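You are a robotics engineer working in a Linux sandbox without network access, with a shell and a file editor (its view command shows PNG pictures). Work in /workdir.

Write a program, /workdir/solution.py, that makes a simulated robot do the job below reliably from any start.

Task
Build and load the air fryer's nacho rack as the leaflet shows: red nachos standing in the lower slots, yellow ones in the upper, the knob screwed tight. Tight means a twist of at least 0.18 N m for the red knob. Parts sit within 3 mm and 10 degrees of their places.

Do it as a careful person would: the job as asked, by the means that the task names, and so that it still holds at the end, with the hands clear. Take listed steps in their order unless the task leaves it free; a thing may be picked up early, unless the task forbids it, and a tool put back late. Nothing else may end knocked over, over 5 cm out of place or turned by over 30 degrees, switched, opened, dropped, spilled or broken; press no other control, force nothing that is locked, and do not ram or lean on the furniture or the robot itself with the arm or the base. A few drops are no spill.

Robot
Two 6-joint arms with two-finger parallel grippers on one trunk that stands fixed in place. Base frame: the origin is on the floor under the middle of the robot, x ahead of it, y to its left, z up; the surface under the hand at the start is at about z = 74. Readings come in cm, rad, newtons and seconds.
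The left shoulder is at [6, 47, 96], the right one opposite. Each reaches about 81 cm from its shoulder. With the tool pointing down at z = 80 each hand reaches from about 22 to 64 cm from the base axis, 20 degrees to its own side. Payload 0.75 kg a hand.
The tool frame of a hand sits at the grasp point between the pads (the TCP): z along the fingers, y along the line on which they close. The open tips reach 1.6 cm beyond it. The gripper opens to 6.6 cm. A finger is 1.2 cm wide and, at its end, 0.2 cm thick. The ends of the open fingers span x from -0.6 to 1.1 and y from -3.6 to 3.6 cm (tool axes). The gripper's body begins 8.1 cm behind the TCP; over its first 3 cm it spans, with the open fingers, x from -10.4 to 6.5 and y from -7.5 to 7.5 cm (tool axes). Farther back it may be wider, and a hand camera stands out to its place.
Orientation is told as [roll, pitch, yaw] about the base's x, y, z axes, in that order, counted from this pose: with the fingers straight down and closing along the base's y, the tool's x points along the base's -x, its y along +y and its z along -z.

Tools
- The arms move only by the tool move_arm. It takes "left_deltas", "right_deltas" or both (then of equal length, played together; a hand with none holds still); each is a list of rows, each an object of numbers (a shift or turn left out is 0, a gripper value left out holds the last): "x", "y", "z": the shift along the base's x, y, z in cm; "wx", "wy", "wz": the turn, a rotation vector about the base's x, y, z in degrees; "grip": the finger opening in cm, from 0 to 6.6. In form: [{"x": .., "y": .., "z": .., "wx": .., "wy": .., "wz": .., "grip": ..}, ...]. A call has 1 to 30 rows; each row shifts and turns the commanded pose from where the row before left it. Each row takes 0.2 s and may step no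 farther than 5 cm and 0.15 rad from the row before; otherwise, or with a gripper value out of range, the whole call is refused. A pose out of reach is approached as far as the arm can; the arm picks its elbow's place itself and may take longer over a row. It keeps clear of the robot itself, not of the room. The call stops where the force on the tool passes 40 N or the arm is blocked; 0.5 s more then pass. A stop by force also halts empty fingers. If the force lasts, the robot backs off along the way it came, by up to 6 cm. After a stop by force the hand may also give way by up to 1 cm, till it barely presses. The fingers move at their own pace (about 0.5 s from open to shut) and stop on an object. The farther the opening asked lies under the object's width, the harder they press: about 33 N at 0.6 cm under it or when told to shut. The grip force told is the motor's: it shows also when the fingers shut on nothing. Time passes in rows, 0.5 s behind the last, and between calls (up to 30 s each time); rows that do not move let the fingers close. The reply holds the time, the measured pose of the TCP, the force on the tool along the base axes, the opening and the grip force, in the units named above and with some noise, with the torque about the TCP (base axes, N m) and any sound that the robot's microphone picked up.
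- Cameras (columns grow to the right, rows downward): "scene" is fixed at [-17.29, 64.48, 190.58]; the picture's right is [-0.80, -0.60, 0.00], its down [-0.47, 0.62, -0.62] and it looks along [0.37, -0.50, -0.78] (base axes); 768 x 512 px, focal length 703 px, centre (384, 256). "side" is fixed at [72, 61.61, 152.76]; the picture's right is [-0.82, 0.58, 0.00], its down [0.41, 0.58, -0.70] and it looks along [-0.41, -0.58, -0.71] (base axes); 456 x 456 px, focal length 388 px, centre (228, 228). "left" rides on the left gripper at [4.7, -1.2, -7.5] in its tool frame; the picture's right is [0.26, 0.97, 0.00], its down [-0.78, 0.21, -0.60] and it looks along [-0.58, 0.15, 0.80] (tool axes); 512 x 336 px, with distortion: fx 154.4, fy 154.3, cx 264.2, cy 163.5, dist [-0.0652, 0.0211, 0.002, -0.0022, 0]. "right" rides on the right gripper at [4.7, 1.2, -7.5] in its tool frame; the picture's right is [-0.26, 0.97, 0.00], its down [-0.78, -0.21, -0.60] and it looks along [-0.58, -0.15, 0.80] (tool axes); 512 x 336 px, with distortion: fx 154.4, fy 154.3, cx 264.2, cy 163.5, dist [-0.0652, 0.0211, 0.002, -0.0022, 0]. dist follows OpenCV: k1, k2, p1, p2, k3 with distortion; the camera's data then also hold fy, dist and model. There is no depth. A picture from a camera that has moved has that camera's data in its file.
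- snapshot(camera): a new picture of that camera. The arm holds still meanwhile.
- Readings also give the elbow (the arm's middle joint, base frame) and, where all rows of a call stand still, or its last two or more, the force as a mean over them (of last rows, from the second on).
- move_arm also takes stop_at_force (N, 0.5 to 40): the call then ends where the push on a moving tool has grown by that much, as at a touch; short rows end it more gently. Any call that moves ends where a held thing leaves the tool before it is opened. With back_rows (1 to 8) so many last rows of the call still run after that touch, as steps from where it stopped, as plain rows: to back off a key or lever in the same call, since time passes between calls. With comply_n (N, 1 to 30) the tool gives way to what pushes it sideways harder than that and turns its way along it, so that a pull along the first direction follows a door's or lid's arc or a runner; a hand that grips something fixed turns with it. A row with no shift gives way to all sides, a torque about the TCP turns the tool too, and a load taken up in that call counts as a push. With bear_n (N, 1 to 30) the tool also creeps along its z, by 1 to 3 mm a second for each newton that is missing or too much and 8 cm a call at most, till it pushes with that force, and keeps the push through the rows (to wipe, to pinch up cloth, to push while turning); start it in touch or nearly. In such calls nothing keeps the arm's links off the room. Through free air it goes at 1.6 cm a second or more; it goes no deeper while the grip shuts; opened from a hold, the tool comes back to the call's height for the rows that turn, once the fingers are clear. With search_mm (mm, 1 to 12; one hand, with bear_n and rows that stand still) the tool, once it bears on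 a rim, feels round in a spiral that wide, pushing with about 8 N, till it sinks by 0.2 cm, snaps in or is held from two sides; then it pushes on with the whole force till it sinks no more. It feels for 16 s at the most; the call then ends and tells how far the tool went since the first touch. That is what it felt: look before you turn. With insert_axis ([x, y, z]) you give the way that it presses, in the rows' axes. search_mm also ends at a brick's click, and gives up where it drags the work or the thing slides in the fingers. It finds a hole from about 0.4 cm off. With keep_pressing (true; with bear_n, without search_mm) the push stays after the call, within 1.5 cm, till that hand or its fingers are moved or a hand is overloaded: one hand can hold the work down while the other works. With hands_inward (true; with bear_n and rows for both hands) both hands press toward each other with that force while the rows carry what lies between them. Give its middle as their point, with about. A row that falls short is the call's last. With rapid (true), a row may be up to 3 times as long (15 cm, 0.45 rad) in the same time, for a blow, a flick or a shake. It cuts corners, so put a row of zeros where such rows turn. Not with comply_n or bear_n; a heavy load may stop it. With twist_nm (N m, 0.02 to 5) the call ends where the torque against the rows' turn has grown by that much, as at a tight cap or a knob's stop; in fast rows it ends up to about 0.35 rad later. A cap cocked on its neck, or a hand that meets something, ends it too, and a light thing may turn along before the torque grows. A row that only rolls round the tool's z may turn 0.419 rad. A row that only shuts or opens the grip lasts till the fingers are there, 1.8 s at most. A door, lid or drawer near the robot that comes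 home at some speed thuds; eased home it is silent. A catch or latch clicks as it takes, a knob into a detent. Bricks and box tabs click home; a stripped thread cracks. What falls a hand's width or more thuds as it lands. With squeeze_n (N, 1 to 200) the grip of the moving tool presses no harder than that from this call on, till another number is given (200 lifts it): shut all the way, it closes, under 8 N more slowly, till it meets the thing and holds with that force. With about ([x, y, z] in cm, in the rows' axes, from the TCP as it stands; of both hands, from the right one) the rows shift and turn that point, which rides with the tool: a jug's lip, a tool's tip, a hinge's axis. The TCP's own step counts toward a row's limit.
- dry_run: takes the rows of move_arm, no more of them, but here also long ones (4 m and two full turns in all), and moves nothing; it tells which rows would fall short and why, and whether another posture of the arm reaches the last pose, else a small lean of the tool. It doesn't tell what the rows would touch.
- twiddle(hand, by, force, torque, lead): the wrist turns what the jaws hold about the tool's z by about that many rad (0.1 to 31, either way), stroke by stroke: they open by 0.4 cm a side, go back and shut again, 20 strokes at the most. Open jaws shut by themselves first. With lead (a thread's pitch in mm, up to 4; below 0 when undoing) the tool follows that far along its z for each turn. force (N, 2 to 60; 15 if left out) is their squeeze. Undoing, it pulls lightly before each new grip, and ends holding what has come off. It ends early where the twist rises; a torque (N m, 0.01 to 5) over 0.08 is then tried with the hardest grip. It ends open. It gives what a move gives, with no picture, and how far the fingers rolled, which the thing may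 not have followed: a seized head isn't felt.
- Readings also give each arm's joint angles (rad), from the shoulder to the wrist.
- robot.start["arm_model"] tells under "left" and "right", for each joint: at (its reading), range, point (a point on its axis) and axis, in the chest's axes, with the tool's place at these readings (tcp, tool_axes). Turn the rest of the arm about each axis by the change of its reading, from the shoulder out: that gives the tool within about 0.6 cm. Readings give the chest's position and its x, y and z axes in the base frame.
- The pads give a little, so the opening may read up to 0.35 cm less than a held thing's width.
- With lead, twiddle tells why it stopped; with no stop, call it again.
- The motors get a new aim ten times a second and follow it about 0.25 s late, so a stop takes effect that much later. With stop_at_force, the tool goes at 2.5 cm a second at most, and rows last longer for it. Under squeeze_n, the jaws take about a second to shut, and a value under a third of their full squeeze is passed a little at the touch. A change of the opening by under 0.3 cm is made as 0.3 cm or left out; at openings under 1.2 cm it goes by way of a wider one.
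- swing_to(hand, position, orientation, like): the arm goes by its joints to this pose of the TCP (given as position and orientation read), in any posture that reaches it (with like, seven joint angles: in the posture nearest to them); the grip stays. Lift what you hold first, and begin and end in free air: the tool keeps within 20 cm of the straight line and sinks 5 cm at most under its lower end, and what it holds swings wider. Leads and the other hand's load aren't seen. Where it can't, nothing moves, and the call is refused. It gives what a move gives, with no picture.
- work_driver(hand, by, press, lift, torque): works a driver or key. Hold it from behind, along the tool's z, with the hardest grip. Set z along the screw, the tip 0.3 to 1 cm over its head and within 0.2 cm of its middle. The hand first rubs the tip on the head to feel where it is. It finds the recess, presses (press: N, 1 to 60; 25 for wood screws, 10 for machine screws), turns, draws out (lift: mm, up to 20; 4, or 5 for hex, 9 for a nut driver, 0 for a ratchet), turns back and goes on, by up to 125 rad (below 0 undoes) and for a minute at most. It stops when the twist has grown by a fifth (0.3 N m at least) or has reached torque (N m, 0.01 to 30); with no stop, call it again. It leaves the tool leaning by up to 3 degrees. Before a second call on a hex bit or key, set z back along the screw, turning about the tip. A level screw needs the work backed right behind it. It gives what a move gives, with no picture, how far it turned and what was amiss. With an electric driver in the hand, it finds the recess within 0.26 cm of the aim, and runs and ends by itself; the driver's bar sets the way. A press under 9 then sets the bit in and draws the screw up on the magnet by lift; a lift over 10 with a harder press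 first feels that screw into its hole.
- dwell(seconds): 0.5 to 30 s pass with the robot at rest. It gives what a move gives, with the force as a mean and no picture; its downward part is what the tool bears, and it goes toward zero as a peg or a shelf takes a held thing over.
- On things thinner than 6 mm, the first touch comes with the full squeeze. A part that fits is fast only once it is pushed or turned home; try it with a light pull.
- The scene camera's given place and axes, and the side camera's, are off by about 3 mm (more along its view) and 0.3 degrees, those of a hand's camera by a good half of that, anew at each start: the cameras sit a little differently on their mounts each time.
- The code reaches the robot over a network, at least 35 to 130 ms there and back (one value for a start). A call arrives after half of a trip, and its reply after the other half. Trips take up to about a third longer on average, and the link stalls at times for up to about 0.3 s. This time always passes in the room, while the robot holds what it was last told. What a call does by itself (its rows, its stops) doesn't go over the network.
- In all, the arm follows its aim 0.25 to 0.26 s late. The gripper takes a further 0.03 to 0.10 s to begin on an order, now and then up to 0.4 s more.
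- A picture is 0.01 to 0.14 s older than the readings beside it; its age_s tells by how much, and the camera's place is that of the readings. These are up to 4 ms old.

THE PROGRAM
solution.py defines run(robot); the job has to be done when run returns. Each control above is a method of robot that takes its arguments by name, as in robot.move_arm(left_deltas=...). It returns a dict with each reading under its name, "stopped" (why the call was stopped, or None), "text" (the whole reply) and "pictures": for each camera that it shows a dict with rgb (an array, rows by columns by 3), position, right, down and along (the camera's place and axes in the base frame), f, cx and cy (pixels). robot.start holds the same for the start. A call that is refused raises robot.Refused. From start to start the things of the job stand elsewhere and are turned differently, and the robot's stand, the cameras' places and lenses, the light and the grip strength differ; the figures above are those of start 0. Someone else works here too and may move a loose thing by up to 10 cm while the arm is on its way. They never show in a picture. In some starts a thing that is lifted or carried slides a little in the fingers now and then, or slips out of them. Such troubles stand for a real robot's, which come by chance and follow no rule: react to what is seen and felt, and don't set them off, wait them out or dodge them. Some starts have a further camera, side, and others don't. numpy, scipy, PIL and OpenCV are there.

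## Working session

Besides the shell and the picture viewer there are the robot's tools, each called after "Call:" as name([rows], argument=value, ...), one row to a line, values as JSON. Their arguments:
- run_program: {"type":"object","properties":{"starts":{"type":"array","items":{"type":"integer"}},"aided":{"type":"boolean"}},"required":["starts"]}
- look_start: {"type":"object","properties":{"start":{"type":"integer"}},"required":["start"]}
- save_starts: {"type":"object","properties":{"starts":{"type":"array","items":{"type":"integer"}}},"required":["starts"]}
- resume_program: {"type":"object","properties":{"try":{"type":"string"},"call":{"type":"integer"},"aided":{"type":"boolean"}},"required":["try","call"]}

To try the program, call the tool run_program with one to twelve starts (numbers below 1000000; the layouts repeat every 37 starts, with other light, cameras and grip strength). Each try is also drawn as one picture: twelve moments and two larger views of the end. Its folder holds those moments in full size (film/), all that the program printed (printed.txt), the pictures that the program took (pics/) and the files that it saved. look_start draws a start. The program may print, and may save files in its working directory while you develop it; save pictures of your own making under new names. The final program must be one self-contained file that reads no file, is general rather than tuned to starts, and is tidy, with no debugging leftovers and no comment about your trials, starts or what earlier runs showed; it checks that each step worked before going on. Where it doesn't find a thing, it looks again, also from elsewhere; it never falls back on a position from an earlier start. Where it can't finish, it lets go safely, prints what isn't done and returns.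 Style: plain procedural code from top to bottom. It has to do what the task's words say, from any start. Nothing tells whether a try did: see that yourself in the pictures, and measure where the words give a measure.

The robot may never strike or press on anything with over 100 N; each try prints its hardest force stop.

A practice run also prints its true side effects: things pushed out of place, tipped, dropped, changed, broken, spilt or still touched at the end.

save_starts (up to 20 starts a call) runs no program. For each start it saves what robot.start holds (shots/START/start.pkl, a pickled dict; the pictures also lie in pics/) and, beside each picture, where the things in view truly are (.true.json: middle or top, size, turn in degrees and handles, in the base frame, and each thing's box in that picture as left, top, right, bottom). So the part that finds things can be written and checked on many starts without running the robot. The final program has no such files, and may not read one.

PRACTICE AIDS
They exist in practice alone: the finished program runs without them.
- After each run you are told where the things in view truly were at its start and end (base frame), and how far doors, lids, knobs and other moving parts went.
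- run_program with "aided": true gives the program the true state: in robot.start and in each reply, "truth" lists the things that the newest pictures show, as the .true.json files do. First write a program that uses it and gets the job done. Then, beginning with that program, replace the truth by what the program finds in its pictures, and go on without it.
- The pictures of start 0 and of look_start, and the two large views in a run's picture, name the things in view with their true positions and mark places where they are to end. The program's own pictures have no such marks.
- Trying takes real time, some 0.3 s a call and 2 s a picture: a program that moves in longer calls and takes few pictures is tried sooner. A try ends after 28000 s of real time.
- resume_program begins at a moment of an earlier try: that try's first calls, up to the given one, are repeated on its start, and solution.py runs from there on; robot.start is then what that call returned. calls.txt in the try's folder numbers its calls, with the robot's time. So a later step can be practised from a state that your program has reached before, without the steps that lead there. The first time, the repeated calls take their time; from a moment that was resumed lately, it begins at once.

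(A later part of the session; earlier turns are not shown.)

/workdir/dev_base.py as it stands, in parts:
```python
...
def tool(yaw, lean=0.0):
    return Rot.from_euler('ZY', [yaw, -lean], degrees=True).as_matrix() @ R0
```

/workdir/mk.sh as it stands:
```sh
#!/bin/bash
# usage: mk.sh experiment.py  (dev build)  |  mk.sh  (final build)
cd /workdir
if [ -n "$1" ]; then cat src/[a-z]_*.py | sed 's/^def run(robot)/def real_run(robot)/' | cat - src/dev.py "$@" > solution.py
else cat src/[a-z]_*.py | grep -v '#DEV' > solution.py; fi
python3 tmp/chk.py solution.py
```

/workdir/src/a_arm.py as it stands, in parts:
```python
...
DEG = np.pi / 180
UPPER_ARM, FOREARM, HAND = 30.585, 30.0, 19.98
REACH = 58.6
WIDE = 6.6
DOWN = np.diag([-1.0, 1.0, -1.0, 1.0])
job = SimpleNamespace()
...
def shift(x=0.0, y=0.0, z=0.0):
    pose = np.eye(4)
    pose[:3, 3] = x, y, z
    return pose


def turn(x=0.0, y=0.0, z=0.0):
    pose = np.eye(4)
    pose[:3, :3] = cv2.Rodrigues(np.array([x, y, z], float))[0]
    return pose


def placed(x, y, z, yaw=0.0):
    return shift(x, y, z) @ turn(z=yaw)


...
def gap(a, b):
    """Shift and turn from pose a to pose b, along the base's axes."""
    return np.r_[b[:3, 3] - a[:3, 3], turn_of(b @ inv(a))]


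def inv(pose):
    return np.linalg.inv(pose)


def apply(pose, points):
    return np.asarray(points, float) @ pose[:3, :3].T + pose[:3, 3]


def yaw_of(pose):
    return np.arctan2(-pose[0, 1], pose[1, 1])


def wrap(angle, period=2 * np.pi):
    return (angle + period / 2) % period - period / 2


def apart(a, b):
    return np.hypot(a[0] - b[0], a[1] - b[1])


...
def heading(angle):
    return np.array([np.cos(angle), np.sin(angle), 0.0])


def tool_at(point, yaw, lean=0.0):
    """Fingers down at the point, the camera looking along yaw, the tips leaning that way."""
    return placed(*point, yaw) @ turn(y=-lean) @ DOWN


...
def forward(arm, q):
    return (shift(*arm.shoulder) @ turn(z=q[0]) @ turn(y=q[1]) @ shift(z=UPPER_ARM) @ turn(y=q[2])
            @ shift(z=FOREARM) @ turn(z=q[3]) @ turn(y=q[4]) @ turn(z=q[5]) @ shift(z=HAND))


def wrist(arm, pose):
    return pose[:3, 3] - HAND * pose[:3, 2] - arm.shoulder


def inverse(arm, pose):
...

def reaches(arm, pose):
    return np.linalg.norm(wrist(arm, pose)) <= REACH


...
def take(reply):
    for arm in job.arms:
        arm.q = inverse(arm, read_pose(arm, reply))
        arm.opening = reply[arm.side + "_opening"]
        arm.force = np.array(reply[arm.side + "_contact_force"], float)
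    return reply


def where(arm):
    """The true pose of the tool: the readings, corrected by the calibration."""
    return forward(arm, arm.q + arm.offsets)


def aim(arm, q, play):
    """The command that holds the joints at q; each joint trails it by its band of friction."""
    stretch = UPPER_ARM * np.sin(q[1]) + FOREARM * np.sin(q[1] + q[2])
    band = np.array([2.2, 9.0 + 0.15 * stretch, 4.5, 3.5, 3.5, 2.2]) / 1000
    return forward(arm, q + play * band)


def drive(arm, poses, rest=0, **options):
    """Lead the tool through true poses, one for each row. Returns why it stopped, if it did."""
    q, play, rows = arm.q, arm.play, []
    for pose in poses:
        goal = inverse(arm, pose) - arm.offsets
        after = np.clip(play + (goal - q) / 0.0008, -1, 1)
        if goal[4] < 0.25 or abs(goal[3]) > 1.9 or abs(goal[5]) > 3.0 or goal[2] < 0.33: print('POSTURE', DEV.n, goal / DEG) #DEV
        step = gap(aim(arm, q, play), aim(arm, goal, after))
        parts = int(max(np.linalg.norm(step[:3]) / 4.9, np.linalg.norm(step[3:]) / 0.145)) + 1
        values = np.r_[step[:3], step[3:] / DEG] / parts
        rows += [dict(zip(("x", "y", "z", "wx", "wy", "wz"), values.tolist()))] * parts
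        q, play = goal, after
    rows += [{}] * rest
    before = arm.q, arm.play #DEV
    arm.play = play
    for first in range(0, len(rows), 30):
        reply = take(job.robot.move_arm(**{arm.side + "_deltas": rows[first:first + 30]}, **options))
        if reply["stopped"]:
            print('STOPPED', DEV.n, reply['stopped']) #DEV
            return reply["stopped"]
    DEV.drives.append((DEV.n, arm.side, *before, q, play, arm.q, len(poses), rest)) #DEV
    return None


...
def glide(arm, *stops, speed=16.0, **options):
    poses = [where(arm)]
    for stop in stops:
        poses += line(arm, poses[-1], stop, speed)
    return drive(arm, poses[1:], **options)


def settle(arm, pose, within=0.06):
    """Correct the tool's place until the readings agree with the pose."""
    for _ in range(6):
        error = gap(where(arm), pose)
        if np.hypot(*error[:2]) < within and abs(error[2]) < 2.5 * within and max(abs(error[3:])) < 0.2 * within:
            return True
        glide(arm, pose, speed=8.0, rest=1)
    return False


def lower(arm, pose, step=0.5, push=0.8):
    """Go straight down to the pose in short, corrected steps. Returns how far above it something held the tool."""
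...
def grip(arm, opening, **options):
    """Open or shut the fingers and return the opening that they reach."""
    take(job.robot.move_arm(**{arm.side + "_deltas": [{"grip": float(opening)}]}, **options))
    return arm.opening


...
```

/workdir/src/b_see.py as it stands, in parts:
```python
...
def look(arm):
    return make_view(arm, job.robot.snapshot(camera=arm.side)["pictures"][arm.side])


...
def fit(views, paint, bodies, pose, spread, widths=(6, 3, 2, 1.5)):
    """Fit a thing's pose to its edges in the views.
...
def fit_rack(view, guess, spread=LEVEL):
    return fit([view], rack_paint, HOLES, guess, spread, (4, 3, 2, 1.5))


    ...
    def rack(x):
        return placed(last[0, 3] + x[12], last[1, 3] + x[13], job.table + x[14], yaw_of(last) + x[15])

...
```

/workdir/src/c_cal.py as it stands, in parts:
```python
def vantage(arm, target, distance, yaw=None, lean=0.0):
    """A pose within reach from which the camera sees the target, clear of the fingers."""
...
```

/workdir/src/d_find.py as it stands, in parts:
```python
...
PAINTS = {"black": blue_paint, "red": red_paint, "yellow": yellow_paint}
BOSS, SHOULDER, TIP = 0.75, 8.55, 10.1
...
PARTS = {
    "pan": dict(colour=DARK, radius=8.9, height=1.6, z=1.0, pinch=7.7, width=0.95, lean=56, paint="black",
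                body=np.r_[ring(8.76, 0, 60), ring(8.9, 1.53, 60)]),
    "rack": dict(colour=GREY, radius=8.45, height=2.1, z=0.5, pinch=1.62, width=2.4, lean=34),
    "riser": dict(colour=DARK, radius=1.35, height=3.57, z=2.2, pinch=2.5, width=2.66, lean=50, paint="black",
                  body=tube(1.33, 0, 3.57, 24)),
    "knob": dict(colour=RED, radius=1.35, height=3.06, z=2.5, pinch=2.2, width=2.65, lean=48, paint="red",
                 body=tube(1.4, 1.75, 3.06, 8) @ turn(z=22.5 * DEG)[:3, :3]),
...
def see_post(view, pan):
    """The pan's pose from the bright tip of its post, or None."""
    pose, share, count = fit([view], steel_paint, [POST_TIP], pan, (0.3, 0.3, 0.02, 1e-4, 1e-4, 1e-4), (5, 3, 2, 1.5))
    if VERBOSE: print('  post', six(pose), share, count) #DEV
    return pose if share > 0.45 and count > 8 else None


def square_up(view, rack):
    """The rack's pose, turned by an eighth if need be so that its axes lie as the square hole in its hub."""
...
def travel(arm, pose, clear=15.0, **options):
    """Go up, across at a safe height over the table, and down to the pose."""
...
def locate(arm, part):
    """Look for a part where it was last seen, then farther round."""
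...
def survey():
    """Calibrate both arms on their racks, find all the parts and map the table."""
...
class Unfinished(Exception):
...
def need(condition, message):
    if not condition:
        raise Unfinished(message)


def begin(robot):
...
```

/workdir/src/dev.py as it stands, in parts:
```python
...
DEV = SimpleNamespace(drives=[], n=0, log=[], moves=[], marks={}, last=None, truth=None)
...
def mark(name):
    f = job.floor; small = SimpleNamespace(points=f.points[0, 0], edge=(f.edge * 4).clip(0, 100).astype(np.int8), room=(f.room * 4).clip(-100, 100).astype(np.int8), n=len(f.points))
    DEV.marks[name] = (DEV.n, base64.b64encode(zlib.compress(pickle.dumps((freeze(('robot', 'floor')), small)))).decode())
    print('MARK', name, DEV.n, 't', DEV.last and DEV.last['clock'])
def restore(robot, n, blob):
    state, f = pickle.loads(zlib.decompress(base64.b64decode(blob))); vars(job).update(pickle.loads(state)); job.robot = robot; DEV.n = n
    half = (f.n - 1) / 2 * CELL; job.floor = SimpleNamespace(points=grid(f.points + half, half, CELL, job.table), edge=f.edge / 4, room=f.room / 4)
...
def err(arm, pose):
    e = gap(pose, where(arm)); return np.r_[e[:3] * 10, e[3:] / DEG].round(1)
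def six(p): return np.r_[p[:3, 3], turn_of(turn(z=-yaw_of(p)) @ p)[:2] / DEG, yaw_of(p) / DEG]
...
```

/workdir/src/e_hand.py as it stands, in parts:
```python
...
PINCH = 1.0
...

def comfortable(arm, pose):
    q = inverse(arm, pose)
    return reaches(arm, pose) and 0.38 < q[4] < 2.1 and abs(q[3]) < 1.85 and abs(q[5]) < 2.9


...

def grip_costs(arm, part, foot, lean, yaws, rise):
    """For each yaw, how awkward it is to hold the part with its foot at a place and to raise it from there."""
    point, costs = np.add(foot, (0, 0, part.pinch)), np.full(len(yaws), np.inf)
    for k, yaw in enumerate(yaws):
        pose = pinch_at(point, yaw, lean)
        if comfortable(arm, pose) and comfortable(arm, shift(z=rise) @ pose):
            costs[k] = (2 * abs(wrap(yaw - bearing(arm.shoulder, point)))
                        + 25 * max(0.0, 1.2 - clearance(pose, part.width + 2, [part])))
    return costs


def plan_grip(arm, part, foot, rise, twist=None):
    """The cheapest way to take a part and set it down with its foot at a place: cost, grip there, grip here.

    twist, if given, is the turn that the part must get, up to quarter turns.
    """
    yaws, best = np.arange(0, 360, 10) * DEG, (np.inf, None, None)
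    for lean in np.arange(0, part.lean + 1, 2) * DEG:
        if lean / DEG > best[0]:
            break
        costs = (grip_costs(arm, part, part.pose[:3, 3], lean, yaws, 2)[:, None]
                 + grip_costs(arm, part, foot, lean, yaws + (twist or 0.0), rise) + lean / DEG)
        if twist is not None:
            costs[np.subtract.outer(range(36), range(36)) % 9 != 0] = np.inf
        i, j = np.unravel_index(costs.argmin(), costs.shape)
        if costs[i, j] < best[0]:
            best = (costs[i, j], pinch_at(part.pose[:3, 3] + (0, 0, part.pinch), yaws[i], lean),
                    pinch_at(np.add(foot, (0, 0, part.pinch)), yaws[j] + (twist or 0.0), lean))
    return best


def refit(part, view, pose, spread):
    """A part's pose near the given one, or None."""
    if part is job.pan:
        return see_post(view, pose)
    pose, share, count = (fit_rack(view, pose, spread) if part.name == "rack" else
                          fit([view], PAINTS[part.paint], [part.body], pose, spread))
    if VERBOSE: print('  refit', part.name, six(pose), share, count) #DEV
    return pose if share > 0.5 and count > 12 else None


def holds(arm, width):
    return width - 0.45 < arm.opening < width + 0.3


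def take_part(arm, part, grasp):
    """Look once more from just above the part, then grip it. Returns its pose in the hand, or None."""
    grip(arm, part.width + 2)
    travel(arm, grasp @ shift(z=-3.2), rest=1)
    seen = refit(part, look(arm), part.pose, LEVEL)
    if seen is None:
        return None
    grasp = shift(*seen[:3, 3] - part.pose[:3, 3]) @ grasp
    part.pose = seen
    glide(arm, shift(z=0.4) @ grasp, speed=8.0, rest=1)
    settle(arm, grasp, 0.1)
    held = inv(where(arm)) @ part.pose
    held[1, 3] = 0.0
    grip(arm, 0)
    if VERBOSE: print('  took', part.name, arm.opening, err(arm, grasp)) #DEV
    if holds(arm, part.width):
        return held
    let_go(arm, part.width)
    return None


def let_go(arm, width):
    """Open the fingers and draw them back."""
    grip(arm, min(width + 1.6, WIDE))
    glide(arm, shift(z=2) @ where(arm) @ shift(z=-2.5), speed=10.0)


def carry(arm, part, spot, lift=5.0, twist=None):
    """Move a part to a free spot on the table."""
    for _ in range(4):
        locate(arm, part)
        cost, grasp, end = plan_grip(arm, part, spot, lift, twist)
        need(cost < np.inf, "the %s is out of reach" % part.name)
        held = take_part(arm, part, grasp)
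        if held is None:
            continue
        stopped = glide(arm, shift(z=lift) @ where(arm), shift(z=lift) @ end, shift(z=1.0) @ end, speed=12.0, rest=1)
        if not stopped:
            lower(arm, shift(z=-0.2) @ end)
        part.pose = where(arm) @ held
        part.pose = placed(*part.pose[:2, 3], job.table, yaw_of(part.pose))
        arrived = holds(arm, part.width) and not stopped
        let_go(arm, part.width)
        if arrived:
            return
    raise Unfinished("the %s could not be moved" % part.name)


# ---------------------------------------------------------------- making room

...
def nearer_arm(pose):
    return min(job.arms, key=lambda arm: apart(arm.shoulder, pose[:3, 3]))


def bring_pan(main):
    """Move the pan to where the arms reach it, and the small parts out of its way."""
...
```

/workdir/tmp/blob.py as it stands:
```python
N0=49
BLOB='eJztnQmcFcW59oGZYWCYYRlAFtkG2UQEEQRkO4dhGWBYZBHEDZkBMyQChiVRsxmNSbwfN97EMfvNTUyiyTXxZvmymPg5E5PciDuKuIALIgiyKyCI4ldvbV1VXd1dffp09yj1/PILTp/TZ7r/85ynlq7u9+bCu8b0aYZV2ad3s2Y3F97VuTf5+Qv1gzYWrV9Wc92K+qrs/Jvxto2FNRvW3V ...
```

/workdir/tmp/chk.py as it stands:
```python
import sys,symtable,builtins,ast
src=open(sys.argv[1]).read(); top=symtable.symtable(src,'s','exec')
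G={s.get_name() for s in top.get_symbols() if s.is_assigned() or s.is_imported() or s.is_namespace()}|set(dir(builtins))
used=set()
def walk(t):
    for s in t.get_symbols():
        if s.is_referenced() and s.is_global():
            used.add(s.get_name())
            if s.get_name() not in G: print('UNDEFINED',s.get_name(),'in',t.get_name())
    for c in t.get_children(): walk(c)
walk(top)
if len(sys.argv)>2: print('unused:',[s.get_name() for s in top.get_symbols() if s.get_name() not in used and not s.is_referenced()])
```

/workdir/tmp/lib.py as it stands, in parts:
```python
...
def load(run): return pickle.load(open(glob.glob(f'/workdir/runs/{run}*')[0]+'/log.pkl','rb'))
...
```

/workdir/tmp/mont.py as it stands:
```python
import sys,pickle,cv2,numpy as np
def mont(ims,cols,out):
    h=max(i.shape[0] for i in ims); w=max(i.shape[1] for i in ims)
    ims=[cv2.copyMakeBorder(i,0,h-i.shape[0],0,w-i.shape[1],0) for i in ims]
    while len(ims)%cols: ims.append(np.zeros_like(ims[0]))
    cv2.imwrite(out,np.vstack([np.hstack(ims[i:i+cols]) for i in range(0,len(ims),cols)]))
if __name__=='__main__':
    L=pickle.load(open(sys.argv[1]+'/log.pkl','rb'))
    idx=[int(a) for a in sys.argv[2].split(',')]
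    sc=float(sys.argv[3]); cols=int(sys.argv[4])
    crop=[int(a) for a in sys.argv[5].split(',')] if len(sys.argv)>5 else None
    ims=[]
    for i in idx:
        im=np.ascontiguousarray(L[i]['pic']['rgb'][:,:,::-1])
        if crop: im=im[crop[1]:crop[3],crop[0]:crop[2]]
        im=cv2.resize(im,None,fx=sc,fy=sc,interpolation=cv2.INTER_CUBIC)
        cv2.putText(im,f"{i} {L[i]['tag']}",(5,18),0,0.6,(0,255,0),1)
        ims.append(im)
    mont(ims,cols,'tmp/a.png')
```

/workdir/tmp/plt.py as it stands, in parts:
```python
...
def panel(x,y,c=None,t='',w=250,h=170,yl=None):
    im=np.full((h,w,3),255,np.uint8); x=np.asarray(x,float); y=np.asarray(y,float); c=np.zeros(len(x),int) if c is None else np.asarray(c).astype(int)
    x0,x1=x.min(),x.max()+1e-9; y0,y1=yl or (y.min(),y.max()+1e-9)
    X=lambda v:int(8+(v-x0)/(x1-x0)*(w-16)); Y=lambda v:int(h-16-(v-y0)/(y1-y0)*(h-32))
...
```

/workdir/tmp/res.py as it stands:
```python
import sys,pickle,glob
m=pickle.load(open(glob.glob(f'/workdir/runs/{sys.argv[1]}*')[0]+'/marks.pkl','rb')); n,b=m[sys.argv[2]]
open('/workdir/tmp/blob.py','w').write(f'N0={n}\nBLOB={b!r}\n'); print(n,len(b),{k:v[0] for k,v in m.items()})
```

```bash
cd /workdir && python3 tmp/res.py 016 rack; cat >> src/dev.py <<'E'
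def truth(name):
    T = DEV.truth['things'] if isinstance(DEV.truth, dict) else DEV.truth
    return [t for t in T or [] if name in t['name']]
def brief(reply): return ' | '.join(l for l in reply['text'].split('\n') if not l.startswith(('left', 'right', 'chest', 'clock', 'stops so')))
E
cat > tmp/e5.py <<'E'
def experiment(robot):
    restore(robot, N0, BLOB); take(robot.start); arm = job.arms[1]; rack = arm.rack
    v = look(arm); r, sh, c = fit_rack(v, placed(*apply(v.tool, (0, 0, 2.7)), yaw_of(rack.pose)), (.3, .3, .3, .05, .05, .1)); r = square_up(v, r)
    held = inv(v.tool) @ r
    def pan():
        robot.snapshot(camera='scene'); t = truth('pan')[0]; return t['centre'][0] - 0.36, t['centre'][1] + 0.88, t['yaw'] + 91
    for dx, dy, dyaw in ((0, 0, 0), (0.13, 0, 0), (0, 0.25, 0), (-0.3, 0, 0), (0, 0, 9), (0, 0, 18)):
        x, y, yaw = pan(); print('pan', x, y, yaw)
        T = min((placed(x + dx, y + dy, 74, (yaw + dyaw) * DEG + k * np.pi / 2) @ inv(held) for k in range(4)), key=lambda T: abs(wrap(yaw_of(T) - 1.0)))
        if dx == dy == dyaw == 0: travel(arm, shift(z=TIP + 1.5) @ T, rest=1)
        else: glide(arm, shift(z=TIP + 1.5) @ T, speed=6, rest=1)
        settle(arm, shift(z=TIP + 0.3) @ T)
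        for k in range(3):
            t0 = DEV.last['clock']
            out = take(robot.move_arm(right_deltas=[{}] * 5, bear_n=4, **({'search_mm': 4} if k else {})))
            foot = (where(arm) @ held)[2, 3] - 74
            print(' ', dx, dy, dyaw, 'foot %.2f' % foot, err(arm, shift(z=foot) @ T), arm.force, 't %.1f' % (out['clock'] - t0), brief(out))
            if foot < SHOULDER - 1: break
        v = look(arm); r, sh, c = fit_rack(v, v.tool @ held, (.3, .3, .3, .05, .05, .1)); print('   slip', six(inv(v.tool @ held) @ r)); held = inv(v.tool) @ r
        glide(arm, shift(z=TIP + 1.5 - foot) @ where(arm), speed=4, rest=1)
E
./mk.sh tmp/blob.py tmp/e5.py
```

```text
123 23864 {'survey': 49, 'pan': 103, 'rack': 123}
```

Call:
resume_program(try="016_start0", call=123, aided=true)

```text
start 0: the program ran to its end; ended at 358 s after 76 calls; force stops 0; side effects: nr rack1 is still touched; picture: runs/019_start0/film.png
truly, at the start (base frame, cm): black drip pan middle [47.0, -3.0, 79.1], turned -90.0 degrees; round slotted rack middle [45.4, 17.8, 75.0], turned -90.0 degrees; round slotted rack middle [46.2, -24.8, 75.0], turned 82.0 degrees; black riser middle [29.5, -22.1, 75.8], turned -97.0 degrees; red chilli nacho middle [28.4, 35.7, 77.5], turned -88.0 degrees; red chilli nacho middle [34.6, 35.9, 77.5], turned -88.0 degrees; red chilli nacho middle [37.7, 36.0, 77.5], turned -88.0 degrees; red chilli nacho middle [47.0, 36.4, 77.5], turned -88.0 degrees; red chilli nacho middle [40.3, -40.7, 77.5], turned -92.0 degrees; red chilli nacho middle [49.6, -40.9, 77.5], turned -92.0 degrees; red chilli nacho middle [52.7, -41.0, 77.5], turned -92.0 degrees; red chilli nacho middle [58.9, -41.2, 77.5], turned -92.0 degrees; yellow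 corn nacho middle [31.5, 35.8, 77.5], turned -88.0 degrees; yellow corn nacho middle [40.8, 36.2, 77.5], turned -88.0 degrees; yellow corn nacho middle [43.9, 36.3, 77.5], turned -88.0 degrees; yellow corn nacho middle [50.1, 36.5, 77.5], turned -88.0 degrees
truly, at the end (base frame, cm): black drip pan middle [35.5, -1.7, 79.1], turned -86.0 degrees; round slotted rack middle [45.4, 17.8, 75.0], turned -90.0 degrees; round slotted rack middle [36.1, -1.5, 85.3], turned 111.0 degrees; black riser middle [29.5, -22.1, 75.8], turned -97.0 degrees; red chilli nacho middle [28.4, 35.7, 77.5], turned -88.0 degrees; red chilli nacho middle [34.6, 35.9, 77.5], turned -88.0 degrees; red chilli nacho middle [37.7, 36.0, 77.5], turned -88.0 degrees; red chilli nacho middle [47.0, 36.4, 77.5], turned -88.0 degrees; red chilli nacho middle [40.3, -40.7, 77.5], turned -92.0 degrees; red chilli nacho middle [52.7, -41.0, 77.5], turned -92.0 degrees; red chilli nacho middle [58.9, -41.2, 77.5], turned -92.0 degrees; yellow corn nacho middle [31.5, 35.8, 77.5], turned -88.0 degrees; yellow corn nacho middle [40.8, 36.2, 77.5], turned -88.0 degrees; yellow corn nacho middle [43.9, 36.3, 77.5], turned -88.0 degrees; yellow corn nacho middle [50.1, 36.5, 77.5], turned -88.0 degrees; yellow corn nacho middle [37.2, -40.6, 77.5], turned -92.0 degrees
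 0 foot 7.55 [ 2.   5.  -0.   2.  -0.9 -0.2] [ 0.2 -0.8  0.1] t 4.0 the right tool went since the first touch: [0.05, 0.11, -0.97] | stopped in row 5 (right hand): it sank and bears again, or is held from two sides; the commanded pose is now the measured one
   slip [-0.15 -0.15  0.23 -1.01  3.79  1.55]
pan 35.94 0.38 3.0
  0 0.25 0 foot 10.20 [ 4.2  2.4 -0.   0.9 -0.7 -0.1] [6.5 6.4 5.3] t 1.6 
  0 0.25 0 foot 9.16 [ 2.7  0.2 -0.   1.7 -1.4 -0.5] [-0.6  0.2  0.7] t 8.3 the right tool went since the first touch: [-0.21, -0.25, -1.01] | stopped in row 5 (right hand): it sank and bears again, or is held from two sides; the commanded pose is now the measured one
  0 0.25 0 foot 7.67 [ 0.1 -0.  -0.   2.4 -1.1 -0.7] [1.3 2.4 0.9] t 18.1 the right tool went since the first touch: [-0.22, 0.0, -1.49] | stopped in row 5 (right hand): it sank and bears again, or is held from two sides; the commanded pose is now the measured one
   slip [-0.24 -0.11  0.22 -1.6   3.31  1.93]
pan 35.74 0.48 3.0
  -0.3 0 0 foot 10.62 [ 2.3  5.7  0.   1.5 -0.8 -0.1] [-2.6 -2.3  2. ] t 1.6 
  -0.3 0 0 foot 7.39 [ 3.5  1.2  0.   1.3 -1.3  0.1] [0.5 0.7 0.3] t 11.3 the right tool went since the first touch: [-0.04, -0.68, -3.04] | stopped in row 5 (right hand): it sank and bears again, or is held from two sides; the commanded pose is now the measured one
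   slip [-0.06 -0.07 -0.02 -3.45  4.12  0.43]
pan 35.54 0.18000000000000005 2.0
  0 0 9 foot 10.51 [ 3.6  4.1 -0.   1.2 -0.4 -0.1] [-3.6 -3.8  1. ] t 1.6 
  0 0 9 foot 9.58 [18.   6.  -0.1  3.8 -0.8 -2.2] [-6.9 -9.8  7.3] t 16.5 the right tool went since the first touch: [1.25, -0.06, -0.83]
  0 0 9 foot 8.80 [24.1  7.  -0.1  4.  -1.1 -2.8] [2.2 3.2 0.7] t 11.5 the right tool went since the first touch: [0.6, 0.08, -0.77] | stopped in row 5 (right hand): it sank and bears again, or is held from two sides; the commanded pose is now the measured one
   slip [-0.05  0.06  0.   -1.47 -0.76  0.47]
pan 35.54 0.18000000000000005 2.0
  0 0 18 foot 10.53 [ 0.8  0.5 -0.   0.2 -0.2 -0. ] [-1.8  0.1  5.9] t 1.6 
  0 0 18 foot 9.21 [-0.2  3.   0.  -1.7  0.5 -0.4] [5.7 8.3 6.9] t 9.4 the right tool went since the first touch: [-0.09, 0.22, -1.3] | stopped in row 5 (right hand): it sank and bears again, or is held from two sides; the commanded pose is now the measured one
  0 0 18 foot 9.21 [-0.3  2.9 -0.   0.7 -0.2 -0.1] [ 5.5 16.9  9.7] t 16.9 the right tool went since the first touch: [-0.02, 0.01, -0.01]
   slip [-0.05 -0.11 -0.01  0.97  1.24  0.76]
```

```bash
cd /workdir && cut -c1-150 runs/019_start0/printed.txt | head -8
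```

```text
pan 35.74 0.07999999999999996 3.0
  0 0 0 foot 9.80 [ 1.5  1.5 -0.   0.7 -0.4 -0.3] [3.7 3.8 2.7] t 1.7 
  0 0 0 foot 6.45 [ 0.7  1.4 -0.   1.  -0.4 -0.4] [1.3 1.8 0.1] t 6.9 the right tool went since the first touch: [-0.05, 0.04, -2.08] | stopped in row
   slip [-0.09 -0.08  0.02 -2.62  3.35  1.05]
pan 35.74 0.07999999999999996 3.0
  0.13 0 0 foot 10.05 [-0.4  1.3 -0.   0.6 -0.  -0.2] [4.8 9.3 3.7] t 1.6 
  0.13 0 0 foot 8.53 [ 1.5  3.5 -0.   1.6 -0.6  0. ] [-0.5  0.6  0.1] t 5.0 the right tool went since the first touch: [0.18, 0.2, -1.51] | stopped in
  0.13 0 0 foot 7.55 [ 2.   5.  -0.   2.  -0.9 -0.2] [ 0.2 -0.8  0.1] t 4.0 the right tool went since the first touch: [0.05, 0.11, -0.97] | stopped i
```

```bash
cd /workdir
cat > tmp/t14.py <<'E'
exec(open('/workdir/tmp/lib.py').read())
from plt import panel,grid as pgrid
import os,inspect
print(inspect.signature(panel),inspect.signature(pgrid))
for r in sorted(glob.glob('/workdir/runs/01[4-9]*')):
    if not os.path.exists(r+'/drives.pkl'): continue
    D=pickle.load(open(r+'/drives.pkl','rb'))
    for h in ('left','right'):
        d=[x for x in D if x[1]==h]
        if len(d)<8: continue
        q0,p0,g,p1,q1=[np.array([x[k] for x in d]) for k in (2,3,4,5,6)]; npos=np.array([x[7] for x in d])
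        out=[]
        for j in range(6):
            m=(abs(p1-p0)[:,j]>1.5)&(abs(g-q0)[:,j]>0.02)
            e=((q1-g)[:,j]*np.sign(p1-p0)[:,j])[m]*1000/2
            out.append('%5.1f/%3.1f'%(-np.median(e),1.48*np.median(abs(e-np.median(e)))) if m.sum()>2 else '    -    ')
        print(os.path.basename(r),h[0],len(d),*out)
E
python3 tmp/t14.py; cat tmp/plt.py | head -20
```

```text
(x, y, c=None, t='', w=250, h=170, yl=None) (ims, cols, out='tmp/a.png')
014_start0 l 21  -0.1/2.2  -1.6/7.5   3.9/8.0   0.5/8.2  -5.9/9.3   0.6/5.4
014_start0 r 21  -1.3/2.3  -2.4/6.8   6.3/6.3  -3.6/7.3  -6.1/6.3  -0.9/3.4
014_start16 l 22   0.2/1.6  -3.9/9.0   6.6/8.2  -2.2/3.6 -10.1/6.4   1.8/3.4
014_start16 r 21  -0.6/1.1  -5.4/4.6  11.2/4.4  -4.0/7.2 -11.3/7.8   0.3/4.0
014_start4 l 16  -1.7/2.6  -0.7/3.2   2.5/0.7  -4.3/3.6   2.2/8.0  -4.9/10.1
014_start4 r 13  -2.3/2.6   0.7/9.2  -2.2/11.6  -2.1/12.3  -1.4/11.9   5.0/7.3
016_start0 l 13  -0.9/2.0   1.8/8.1   6.1/7.8  -2.5/6.8  -6.2/10.5   2.8/5.9
016_start0 r 53  -1.2/3.1   7.6/6.4  -1.2/14.8  -3.0/11.5  -5.2/9.6  -0.8/3.4
017_start0 r 18   0.6/2.0   7.7/2.6  -0.7/10.9  -2.4/1.2  -4.1/7.3  -2.0/2.3
018_start0 r 102     -         -       1.6/5.4     -      -0.1/3.2  -3.0/2.1
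019_start0 r 47     -         -       0.7/4.3  -2.7/1.8  -2.2/3.2   3.0/0.3
import cv2,numpy as np
COL=[(200,0,0),(0,0,220),(0,150,0),(0,150,200),(150,0,150),(0,0,0),(150,150,0),(100,100,100)]
def panel(x,y,c=None,t='',w=250,h=170,yl=None):
    im=np.full((h,w,3),255,np.uint8); x=np.asarray(x,float); y=np.asarray(y,float); c=np.zeros(len(x),int) if c is None else np.asarray(c).astype(int)
    x0,x1=x.min(),x.max()+1e-9; y0,y1=yl or (y.min(),y.max()+1e-9)
    X=lambda v:int(8+(v-x0)/(x1-x0)*(w-16)); Y=lambda v:int(h-16-(v-y0)/(y1-y0)*(h-32))
    if y0<0<y1: cv2.line(im,(0,Y(0)),(w,Y(0)),(190,190,190))
    for a,b,k in zip(x,y,c): cv2.circle(im,(X(a),Y(b)),2,COL[k%8],-1)
    cv2.putText(im,f'{t} y {y0:.3g}..{y1:.3g}',(2,11),0,.38,(0,0,0)); cv2.putText(im,f'x {x0:.3g}..{x1:.3g}',(2,h-3),0,.38,(0,0,0)); cv2.rectangle(im,(0,0),(w-1,h-1),(0,0,0))
    return im
def grid(ims,cols,out='tmp/a.png'):
    while len(ims)%cols: ims.append(np.zeros_like(ims[0]))
    cv2.imwrite(out,np.vstack([np.hstack(ims[i:i+cols]) for i in range(0,len(ims),cols)]))
```

```bash
cd /workdir && cat > tmp/e6.py <<'E'
def experiment(robot):
    begin(robot); arm = job.arms[1]; C = [where(arm)]; DEV.extra = []
    def cmd(P, rows=1, rest=0, tag=''):
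        s = gap(C[0], P); v = np.r_[s[:3], s[3:] / DEG] / rows
        take(robot.move_arm(right_deltas=[dict(zip(("x", "y", "z", "wx", "wy", "wz"), v.tolist()))] * rows + [{}] * rest)); C[0] = P
        DEV.extra.append((tag, inverse(arm, P), arm.q.copy(), arm.force.copy(), np.array(DEV.last['right_joint angles'])))
    P0 = tool_at(arm.shoulder + 54 * heading(0.3) + (0, 0, -7), 0.3); q0 = inverse(arm, P0)
    cmd(P0, 12, 2)
    for j, step in ((0, .0015), (1, .004), (2, .003), (3, .002), (4, .002)):
        for k in list(range(1, 11)) + list(range(9, -11, -1)) + list(range(-9, 11)):
            cmd(forward(arm, q0 + np.eye(6)[j] * step * k), tag='j%d' % j)
        cmd(P0)
    for k in list(range(1, 11)) + list(range(9, -11, -1)) + list(range(-9, 6)): cmd(shift(z=0.3 * k) @ P0, tag='z')
    rng = np.random.default_rng(1)
    for k in range(60):
        b = rng.uniform(-0.1, 0.5); P = tool_at(arm.shoulder + rng.uniform(30, 56) * heading(b) + (0, 0, rng.uniform(-8, 2)), b + rng.uniform(-1.2, 1.2), rng.uniform(0, 0.3))
        s = gap(C[0], P); cmd(P, int(max(np.linalg.norm(s[:3]) / 3, np.linalg.norm(s[3:]) / 0.13)) + 1, 0, 'far')
        for i in range(2): cmd(shift(z=-1.5) @ C[0], 2, 0, 'down%d' % i)
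E
./mk.sh tmp/e6.py
```

```text
(no output)
```

Call:
run_program(starts=[0])

```text
start 0: the program ran to its end; ended at 517 s after 481 calls; force stops 0; side effects: none; picture: runs/020_start0/film.png
truly, at the start (base frame, cm): black drip pan middle [47.0, -3.0, 79.1], turned -90.0 degrees; round slotted rack middle [45.4, 17.8, 75.0], turned -90.0 degrees; round slotted rack middle [46.2, -24.8, 75.0], turned 82.0 degrees; black riser middle [29.5, -22.1, 75.8], turned -97.0 degrees; red chilli nacho middle [28.4, 35.7, 77.5], turned -88.0 degrees; red chilli nacho middle [34.6, 35.9, 77.5], turned -88.0 degrees; red chilli nacho middle [37.7, 36.0, 77.5], turned -88.0 degrees; red chilli nacho middle [47.0, 36.4, 77.5], turned -88.0 degrees; red chilli nacho middle [40.3, -40.7, 77.5], turned -92.0 degrees; red chilli nacho middle [49.6, -40.9, 77.5], turned -92.0 degrees; red chilli nacho middle [52.7, -41.0, 77.5], turned -92.0 degrees; red chilli nacho middle [58.9, -41.2, 77.5], turned -92.0 degrees; yellow corn nacho middle [31.5, 35.8, 77.5], turned -88.0 degrees; yellow corn nacho middle [40.8, 36.2, 77.5], turned -88.0 degrees; yellow corn nacho middle [43.9, 36.3, 77.5], turned -88.0 degrees; yellow corn nacho middle [50.1, 36.5, 77.5], turned -88.0 degrees
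truly, at the end (base frame, cm): black drip pan middle [47.0, -3.0, 79.1], turned -90.0 degrees; round slotted rack middle [45.4, 17.8, 75.0], turned -90.0 degrees; round slotted rack middle [46.2, -24.8, 75.0], turned 82.0 degrees; black riser middle [29.5, -22.1, 75.8], turned -97.0 degrees; red chilli nacho middle [28.4, 35.7, 77.5], turned -88.0 degrees; red chilli nacho middle [34.6, 35.9, 77.5], turned -88.0 degrees; red chilli nacho middle [37.7, 36.0, 77.5], turned -88.0 degrees; red chilli nacho middle [47.0, 36.4, 77.5], turned -88.0 degrees; red chilli nacho middle [40.3, -40.7, 77.5], turned -92.0 degrees; red chilli nacho middle [49.6, -40.9, 77.5], turned -92.0 degrees; red chilli nacho middle [52.7, -41.0, 77.5], turned -92.0 degrees; red chilli nacho middle [58.9, -41.2, 77.5], turned -92.0 degrees; yellow corn nacho middle [31.5, 35.8, 77.5], turned -88.0 degrees; yellow corn nacho middle [40.8, 36.2, 77.5], turned -88.0 degrees; yellow corn nacho middle [43.9, 36.3, 77.5], turned -88.0 degrees; yellow corn nacho middle [50.1, 36.5, 77.5], turned -88.0 degrees
```

```bash
cd /workdir && cat > tmp/t15.py <<'E'
exec(open('/workdir/tmp/lib.py').read())
from plt import panel,grid as pgrid
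X=pickle.load(open('/workdir/runs/020_start0/extra.pkl','rb'))
tag=np.array([x[0] for x in X]); C=np.array([x[1] for x in X]); Q=np.array([x[2] for x in X])
ims=[]
for j in range(5):
    m=tag=='j%d'%j; c=C[m,j]; ims.append(panel((c-c.mean())*1000,(C-Q)[m,j]*1000,np.r_[0,np.diff(c)<0],'j%d cmd-q'%j,w=220))
m=tag=='z'
for j in (0,1,2,3,4):
    c=C[m,j]; ims.append(panel(np.arange(m.sum()),(C-Q)[m,j]*1000,np.r_[0,np.diff(c)<0],'z j%d'%j,w=220))
dq=np.r_[np.zeros((1,6)),np.diff(C,axis=0)]
st=30.585*np.sin(Q[:,1])+30*np.sin(Q[:,1]+Q[:,2])
for t in ('far','down1'):
  m=tag==t
  for j in (0,1,2,3,4):
    ims.append(panel(st[m] if j==1 else dq[m,j],(C-Q)[m,j]*1000,dq[m,j]<0,t+' j%d'%j,w=220))
pgrid(ims,5)
E
python3 tmp/t15.py
```

```text
(no output)
```

View /workdir/tmp/a.png

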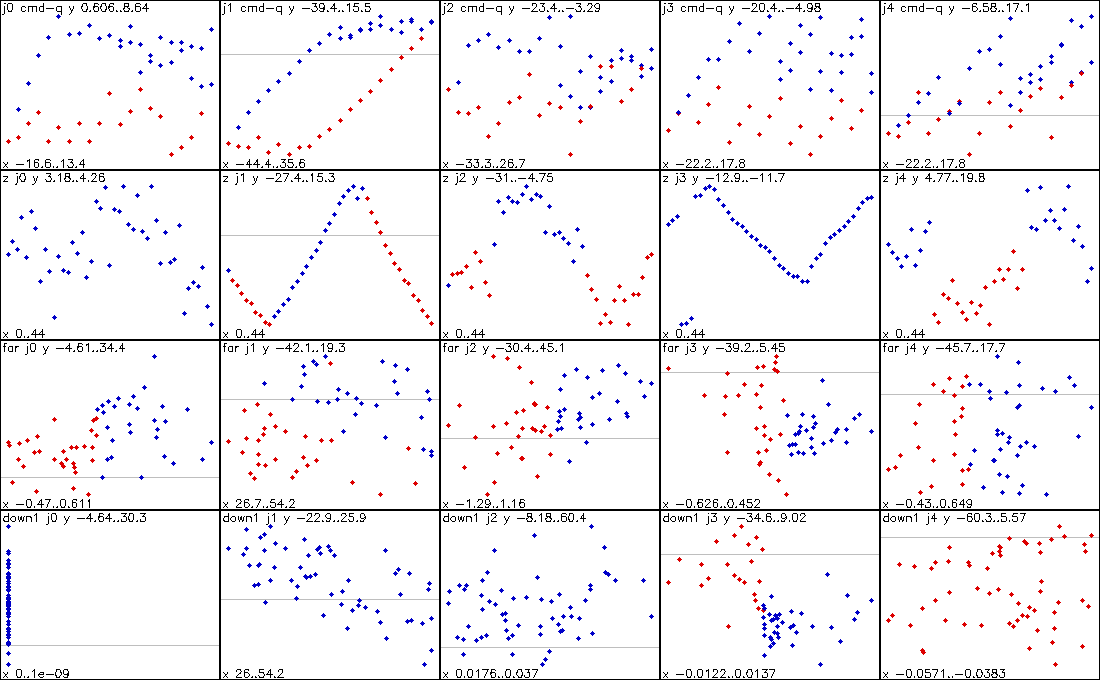

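```bash
cd /workdir && cat > tmp/t16.py <<'E'
exec(open('/workdir/tmp/lib.py').read())
from plt import panel,grid as pgrid
X=pickle.load(open('/workdir/runs/020_start0/extra.pkl','rb')); M=pickle.load(open('/workdir/runs/020_start0/mov.pkl','rb'))
arm=SimpleNamespace(shoulder=np.array([6,-47,96.]))
tag=np.array([x[0] for x in X]); 
E=np.array([gap(forward(arm,x[2]),forward(arm,x[1])) for x in X])
ims=[]; m=tag=='down1'
for j in range(6): ims.append(panel(np.arange(m.sum()),E[m,j]*(10 if j<3 else 1/DEG),None,'cmd-meas %d'%j,w=360))
pgrid(ims,3)
print([ (n,o['text'].split('\n')[-1][:150]) for n,_,_,o in M if not o['text'].split('\n')[-1].startswith(('chest','stops'))][:5])
E
python3 tmp/t16.py
```

```text
[]
```

View /workdir/tmp/a.png

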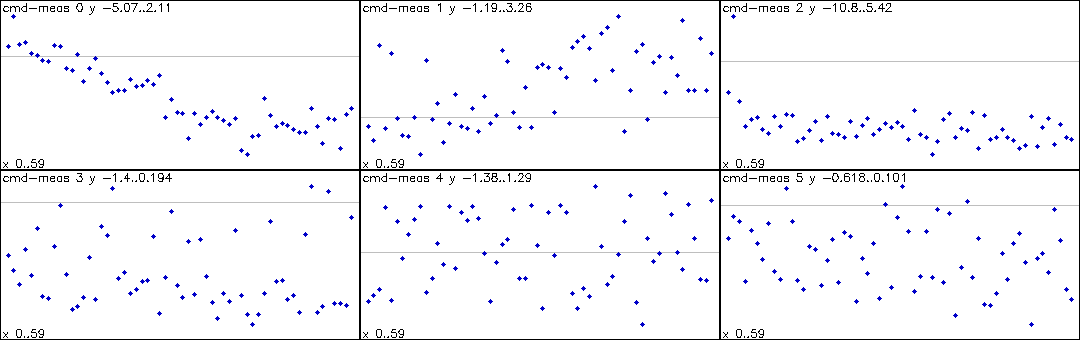

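```bash
cd /workdir && python3 - <<'E'
s=open('src/a_arm.py').read()
s=s.replace('''    band = np.array([2.2, 9.0 + 0.15 * stretch, 4.5, 3.5, 3.5, 2.2]) / 1000
    return forward(arm, q + play * band)
''','''    band = np.array([2.3, 4.5 + 0.31 * stretch, 6.0, 3.2, 3.6, 2.2])
    sag = np.array([0, -0.31 * stretch, 0, 0, 0, 0])
    return forward(arm, q + (play * band + sag) / 1000)
''')
s=s.replace("REACH = 58.6","REACH = 58.0")
s=s.replace('''def reaches(arm, pose):
    return np.linalg.norm(wrist(arm, pose)) <= REACH''','''def reaches(arm, pose, reach=REACH):
    return np.linalg.norm(wrist(arm, pose)) <= reach''')
s=s.replace('''            print('STOPPED', DEV.n, reply['stopped']) #DEV
''','''            print('STOPPED', DEV.n, reply['stopped'][:150], arm.q[2]) #DEV
            arm.play = np.zeros(6)
''')
a=s.index('def settle'); b=s.index('def grip')
s=s[:a]+'''def lower(arm, pose, step=0.4, push=0.6):
    """Go straight down to the pose in short, corrected steps. Returns how far above it something held the tool.

    The shoulder is never reversed on the way, since its friction would spoil the aim.
    """
    held, left = 0.0, where(arm)[2, 3] - pose[2, 3]
    for _ in range(50):
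        aside = apart(where(arm)[:3, 3], pose[:3, 3])
        if held > push or left < -0.1 or (left < 0.08 and aside < 0.1):
            break
        ask = max(min(step if aside < 0.08 + 0.1 * left else 0.15, left), 0.0)
        while inverse(arm, shift(z=left - ask) @ pose)[1] < arm.q[1] + arm.offsets[1] and ask < 1.0:
            ask += 0.03
        if glide(arm, shift(z=left - ask) @ pose, speed=6.0):
            break
        gone = left - (where(arm)[2, 3] - pose[2, 3])
        left -= gone
        held = held + ask - gone if gone < 0.4 * ask else 0.0
        if VERBOSE: print('  lower', DEV.n, round(ask, 2), err(arm, pose), arm.force, arm.opening) #DEV
    return where(arm)[2, 3] - pose[2, 3]


def wiggle(arm, radius, twist):
    """Stir the fingers' ends round from the wrist, turning them to and fro, so that a held part finds its way in."""
    start, t = where(arm), np.arange(1, 25) / 24
    size = np.sin(np.pi * t) * radius / HAND
    return drive(arm, [shift(*start[:3, 3]) @ turn(z=twist * np.sin(2 * np.pi * u)) @ shift(*-start[:3, 3]) @ start
                       @ shift(z=-HAND) @ turn(a * np.cos(8 * np.pi * u), a * np.sin(8 * np.pi * u)) @ shift(z=HAND)
                       for u, a in zip(t, size)])


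'''+s[b:]
open('src/a_arm.py','w').write(s)

s=open('src/d_find.py').read()
s=s.replace('pinch=7.7, width=0.95, lean=56,','pinch=7.7, width=0.95, lean=56, reach=55.8,')
s=s.replace('width=2.4, lean=34)','width=2.4, lean=34, reach=57.5)').replace('width=2.66, lean=50,','width=2.66, lean=50, reach=REACH,').replace('width=2.65, lean=48,','width=2.65, lean=48, reach=REACH,')
s=s.replace("return pose if share > 0.45 and count > 8 else None","return pose if share > 0.45 and count > 8 else None")
open('src/d_find.py','w').write(s)

s=open('src/e_hand.py').read()
s=s.replace('''def comfortable(arm, pose):
    q = inverse(arm, pose)
    return reaches(arm, pose) and''','''def comfortable(arm, pose, reach=REACH):
    q = inverse(arm, pose)
    return reaches(arm, pose, reach) and''')
s=s.replace("if comfortable(arm, pose) and comfortable(arm, shift(z=rise) @ pose):","if comfortable(arm, pose, part.reach) and comfortable(arm, shift(z=rise) @ pose, part.reach):")
a=s.index('def refit'); b=s.index('def let_go')
s=s[:a]+'''def refit(part, view, pose, spread):
    """A part's pose near the given one, or None."""
    pose, share, count = (fit_rack(view, pose, spread) if part.name == "rack" else
                          fit([view], PAINTS[part.paint], [part.body], pose, spread))
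    if VERBOSE: print('  refit', part.name, six(pose), round(share, 2), count) #DEV
    return pose if share > 0.45 and count > 10 else None


def holds(arm, width):
    return width - 0.45 < arm.opening < width + 0.3


def look_closely(arm, part, grasp):
    """Look at a part from just above its grip. Returns whether it is still there."""
    grip(arm, part.width + 2)
    travel(arm, grasp @ shift(z=-3.2), rest=1)
    view = look(arm)
    seen = refit(part, view, part.pose, (1, 1, 0.03, 0.001, 0.001, 1e-4 if part in (job.pan, job.riser) else 0.1))
    if seen is None:
        return False
    if part is job.pan:
        tip = see_post(view, seen)
        seen = seen if tip is None or apart(tip[:3, 3], seen[:3, 3]) > 0.3 else tip
    part.pose = square_up(view, seen) if part.name == "rack" else seen
    return True


def take_part(arm, part, grasp):
    """Grip a part that the hand is above. Returns its pose in the hand, or None."""
    grasp = shift(*part.pose[:3, 3] + (0, 0, part.pinch) - apply(grasp, (0, 0, PINCH))) @ grasp
    glide(arm, shift(z=1.1) @ grasp, speed=8.0)
    lower(arm, grasp, 0.6)
    held = inv(where(arm)) @ part.pose
    held[1, 3] = 0.0
    grip(arm, 0)
    if VERBOSE: print('  took', part.name, arm.opening, err(arm, grasp)) #DEV
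    if holds(arm, part.width):
        return held
    let_go(arm, part.width)
    return None


'''+s[b:]
s=s.replace("part in (job.pan, job.riser)",'part.name in ("pan", "riser")')
a=s.index('def carry'); b=s.index('# ---------------------------------------------------------------- making room')
s=s[:a]+'''def set_down(arm, part, held, end):
    """Put a held part on the table and let go. Returns whether it got there in the hand."""
    stopped = glide(arm, shift(z=5) @ end, shift(z=1.2) @ end, speed=10.0)
    if not stopped:
        lower(arm, shift(z=-0.15) @ end, 0.6, 0.4)
    pose = where(arm) @ held
    part.pose = placed(*pose[:2, 3], job.table, yaw_of(pose))
    arrived = holds(arm, part.width) and not stopped
    let_go(arm, part.width)
    return arrived


def carry(arm, part, spot):
    """Move a part to a free spot on the table."""
    for _ in range(4):
        locate(arm, part)
        cost, grasp, end = plan_grip(arm, part, spot, 5.0)
        need(cost < np.inf, "the %s is out of reach" % part.name)
        held = take_part(arm, part, grasp) if look_closely(arm, part, grasp) else None
        if held is not None:
            glide(arm, shift(z=5) @ where(arm), speed=8.0)
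            if set_down(arm, part, held, end):
                return
    raise Unfinished("the %s could not be moved" % part.name)


'''+s[b:]
s=s.replace("grip_costs(arm, part, part.pose[:3, 3], lean, yaws, 2)","grip_costs(arm, part, part.pose[:3, 3], lean, yaws, 4)")
open('src/e_hand.py','w').write(s)
E
cat > src/f_stack.py <<'E'
# ---------------------------------------------------------------- stacking on the post

def about_post(angle, pose):
    post = job.pan.pose[:3, 3]
    return shift(*post) @ turn(z=angle) @ shift(*-post) @ pose


def feel_post(arm):
    """Find how the square post is turned, from its width between the jaws in several directions."""
    for _ in range(3):
        locate(arm, job.pan)
        grasp = plan_grip(arm, job.pan, job.pan.pose[:3, 3], 3.0)[1]
        need(grasp is not None, "the pan is out of reach")
        if not look_closely(arm, job.pan, grasp) or take_part(arm, job.pan, grasp) is None:
            continue
        grasp, widths = where(arm), [(yaw_of(where(arm)), arm.opening)]
        for angle in [a for a in np.array([22, -22, 44, -44]) * DEG if comfortable(arm, about_post(a, grasp))][:2]:
            grip(arm, 2.4)
            glide(arm, about_post(angle, grasp))
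            widths.append((yaw_of(where(arm)), grip(arm, 0, squeeze_n=200)))
        grip(arm, job.pan.width + 2)
        yaws, felt = np.transpose(widths)
        turns = np.arange(90) * DEG
        off = turns[:, None] - yaws
        misfit = ((0.8 * (abs(np.cos(off)) + abs(np.sin(off))) - 0.05 - felt) ** 2).sum(1)
        print('feel', yaws / DEG, felt, misfit.argmin(), misfit.min() ** 0.5) #DEV
        job.pan.pose = placed(*job.pan.pose[:3, 3], turns[misfit.argmin()])
        glide(arm, shift(z=4) @ where(arm))
        if misfit.min() < 0.1 ** 2 and look_closely(arm, job.pan, grasp):
            return
    raise Unfinished("the pan's post was not found")


def in_hand(arm, part, held):
    """Look at a held part, since it may have slid in the fingers."""
    view = look(arm)
    seen = refit(part, view, view.tool @ held, (0.3, 0.3, 0.3, 0.05, 0.05, 0.1 if part.name != "riser" else 1e-4))
    if VERBOSE and seen is not None: print('  in hand', six(inv(view.tool @ held) @ seen)) #DEV
    return held if seen is None else inv(view.tool) @ seen


def slide_on(arm, seated, seat):
    """Lower a held part over the post till the tool is at its seated pose. Returns whether it got there."""
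    for height, step in ((TIP + 0.15, 0.5), (SHOULDER + 0.15, 0.4), (SHOULDER - 1.0, 0.3), (seat - 0.15, 0.9)):
        goal = shift(z=height - seat) @ seated
        for radius in (0.15, 0.25, 0.35, None):
            if lower(arm, goal, step) < 0.35:
                break
            print('wiggle', DEV.n, height, radius, err(arm, goal)) #DEV
            if radius is None:
                return False
            wiggle(arm, radius, 0.4 * radius)
    return True


def put_on_post(arm, part, seat):
    """Take a part and slide it down the post, till its foot is at the given height over the table."""
    for _ in range(4):
        locate(arm, part)
        foot, rise = job.pan.pose[:3, 3] + (0, 0, seat), TIP + 2.0 - seat
        grasp = plan_grip(arm, part, foot, rise)[1]
        need(grasp is not None, "the %s is out of reach" % part.name)
        if not look_closely(arm, part, grasp):
            continue
        twist = yaw_of(job.pan.pose) - yaw_of(part.pose) if part.name == "rack" else None
        cost, grasp, end = plan_grip(arm, part, foot, rise, twist)
        print('put', part.name, arm.side, round(cost, 1), six(grasp @ DOWN), six(end @ DOWN)) #DEV
        held = take_part(arm, part, grasp)
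        if held is None:
            continue
        grasp = where(arm)
        glide(arm, shift(z=4) @ grasp, speed=8.0)
        travel(arm, shift(z=rise) @ end, rest=1, speed=14.0)
        held = in_hand(arm, part, held)
        yaw = yaw_of(where(arm) @ held)
        if twist is not None:
            yaw += wrap(yaw_of(job.pan.pose) - yaw, 90 * DEG)
        if slide_on(arm, placed(*foot, yaw) @ inv(held), seat):
            let_go(arm, part.width)
            part.pose = None
            job.pan.height = seat + part.height
            return
        glide(arm, shift(z=rise) @ end, speed=5.0)
        travel(arm, shift(z=5) @ grasp)
        set_down(arm, part, held, grasp)
    raise Unfinished("the %s did not go on the post" % part.name)


E
cat > tmp/e3.py <<'E'
def experiment(robot):
    global VERBOSE
    begin(robot); survey(); mark('survey')
    main = job.main = nearer_arm(job.knob.pose)
    bring_pan(main); mark('pan')
    VERBOSE = True
    feel_post(main); print(truth('pan'))
    put_on_post(main, main.rack, BOSS); mark('rack')
    put_on_post(nearer_arm(job.riser.pose), job.riser, BOSS + 2.1); mark('riser')
    travel(main, vantage(main, job.pan.pose[:3, 3], 22)); look(main)
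E
./mk.sh tmp/e3.py
```

```text
(no output)
```

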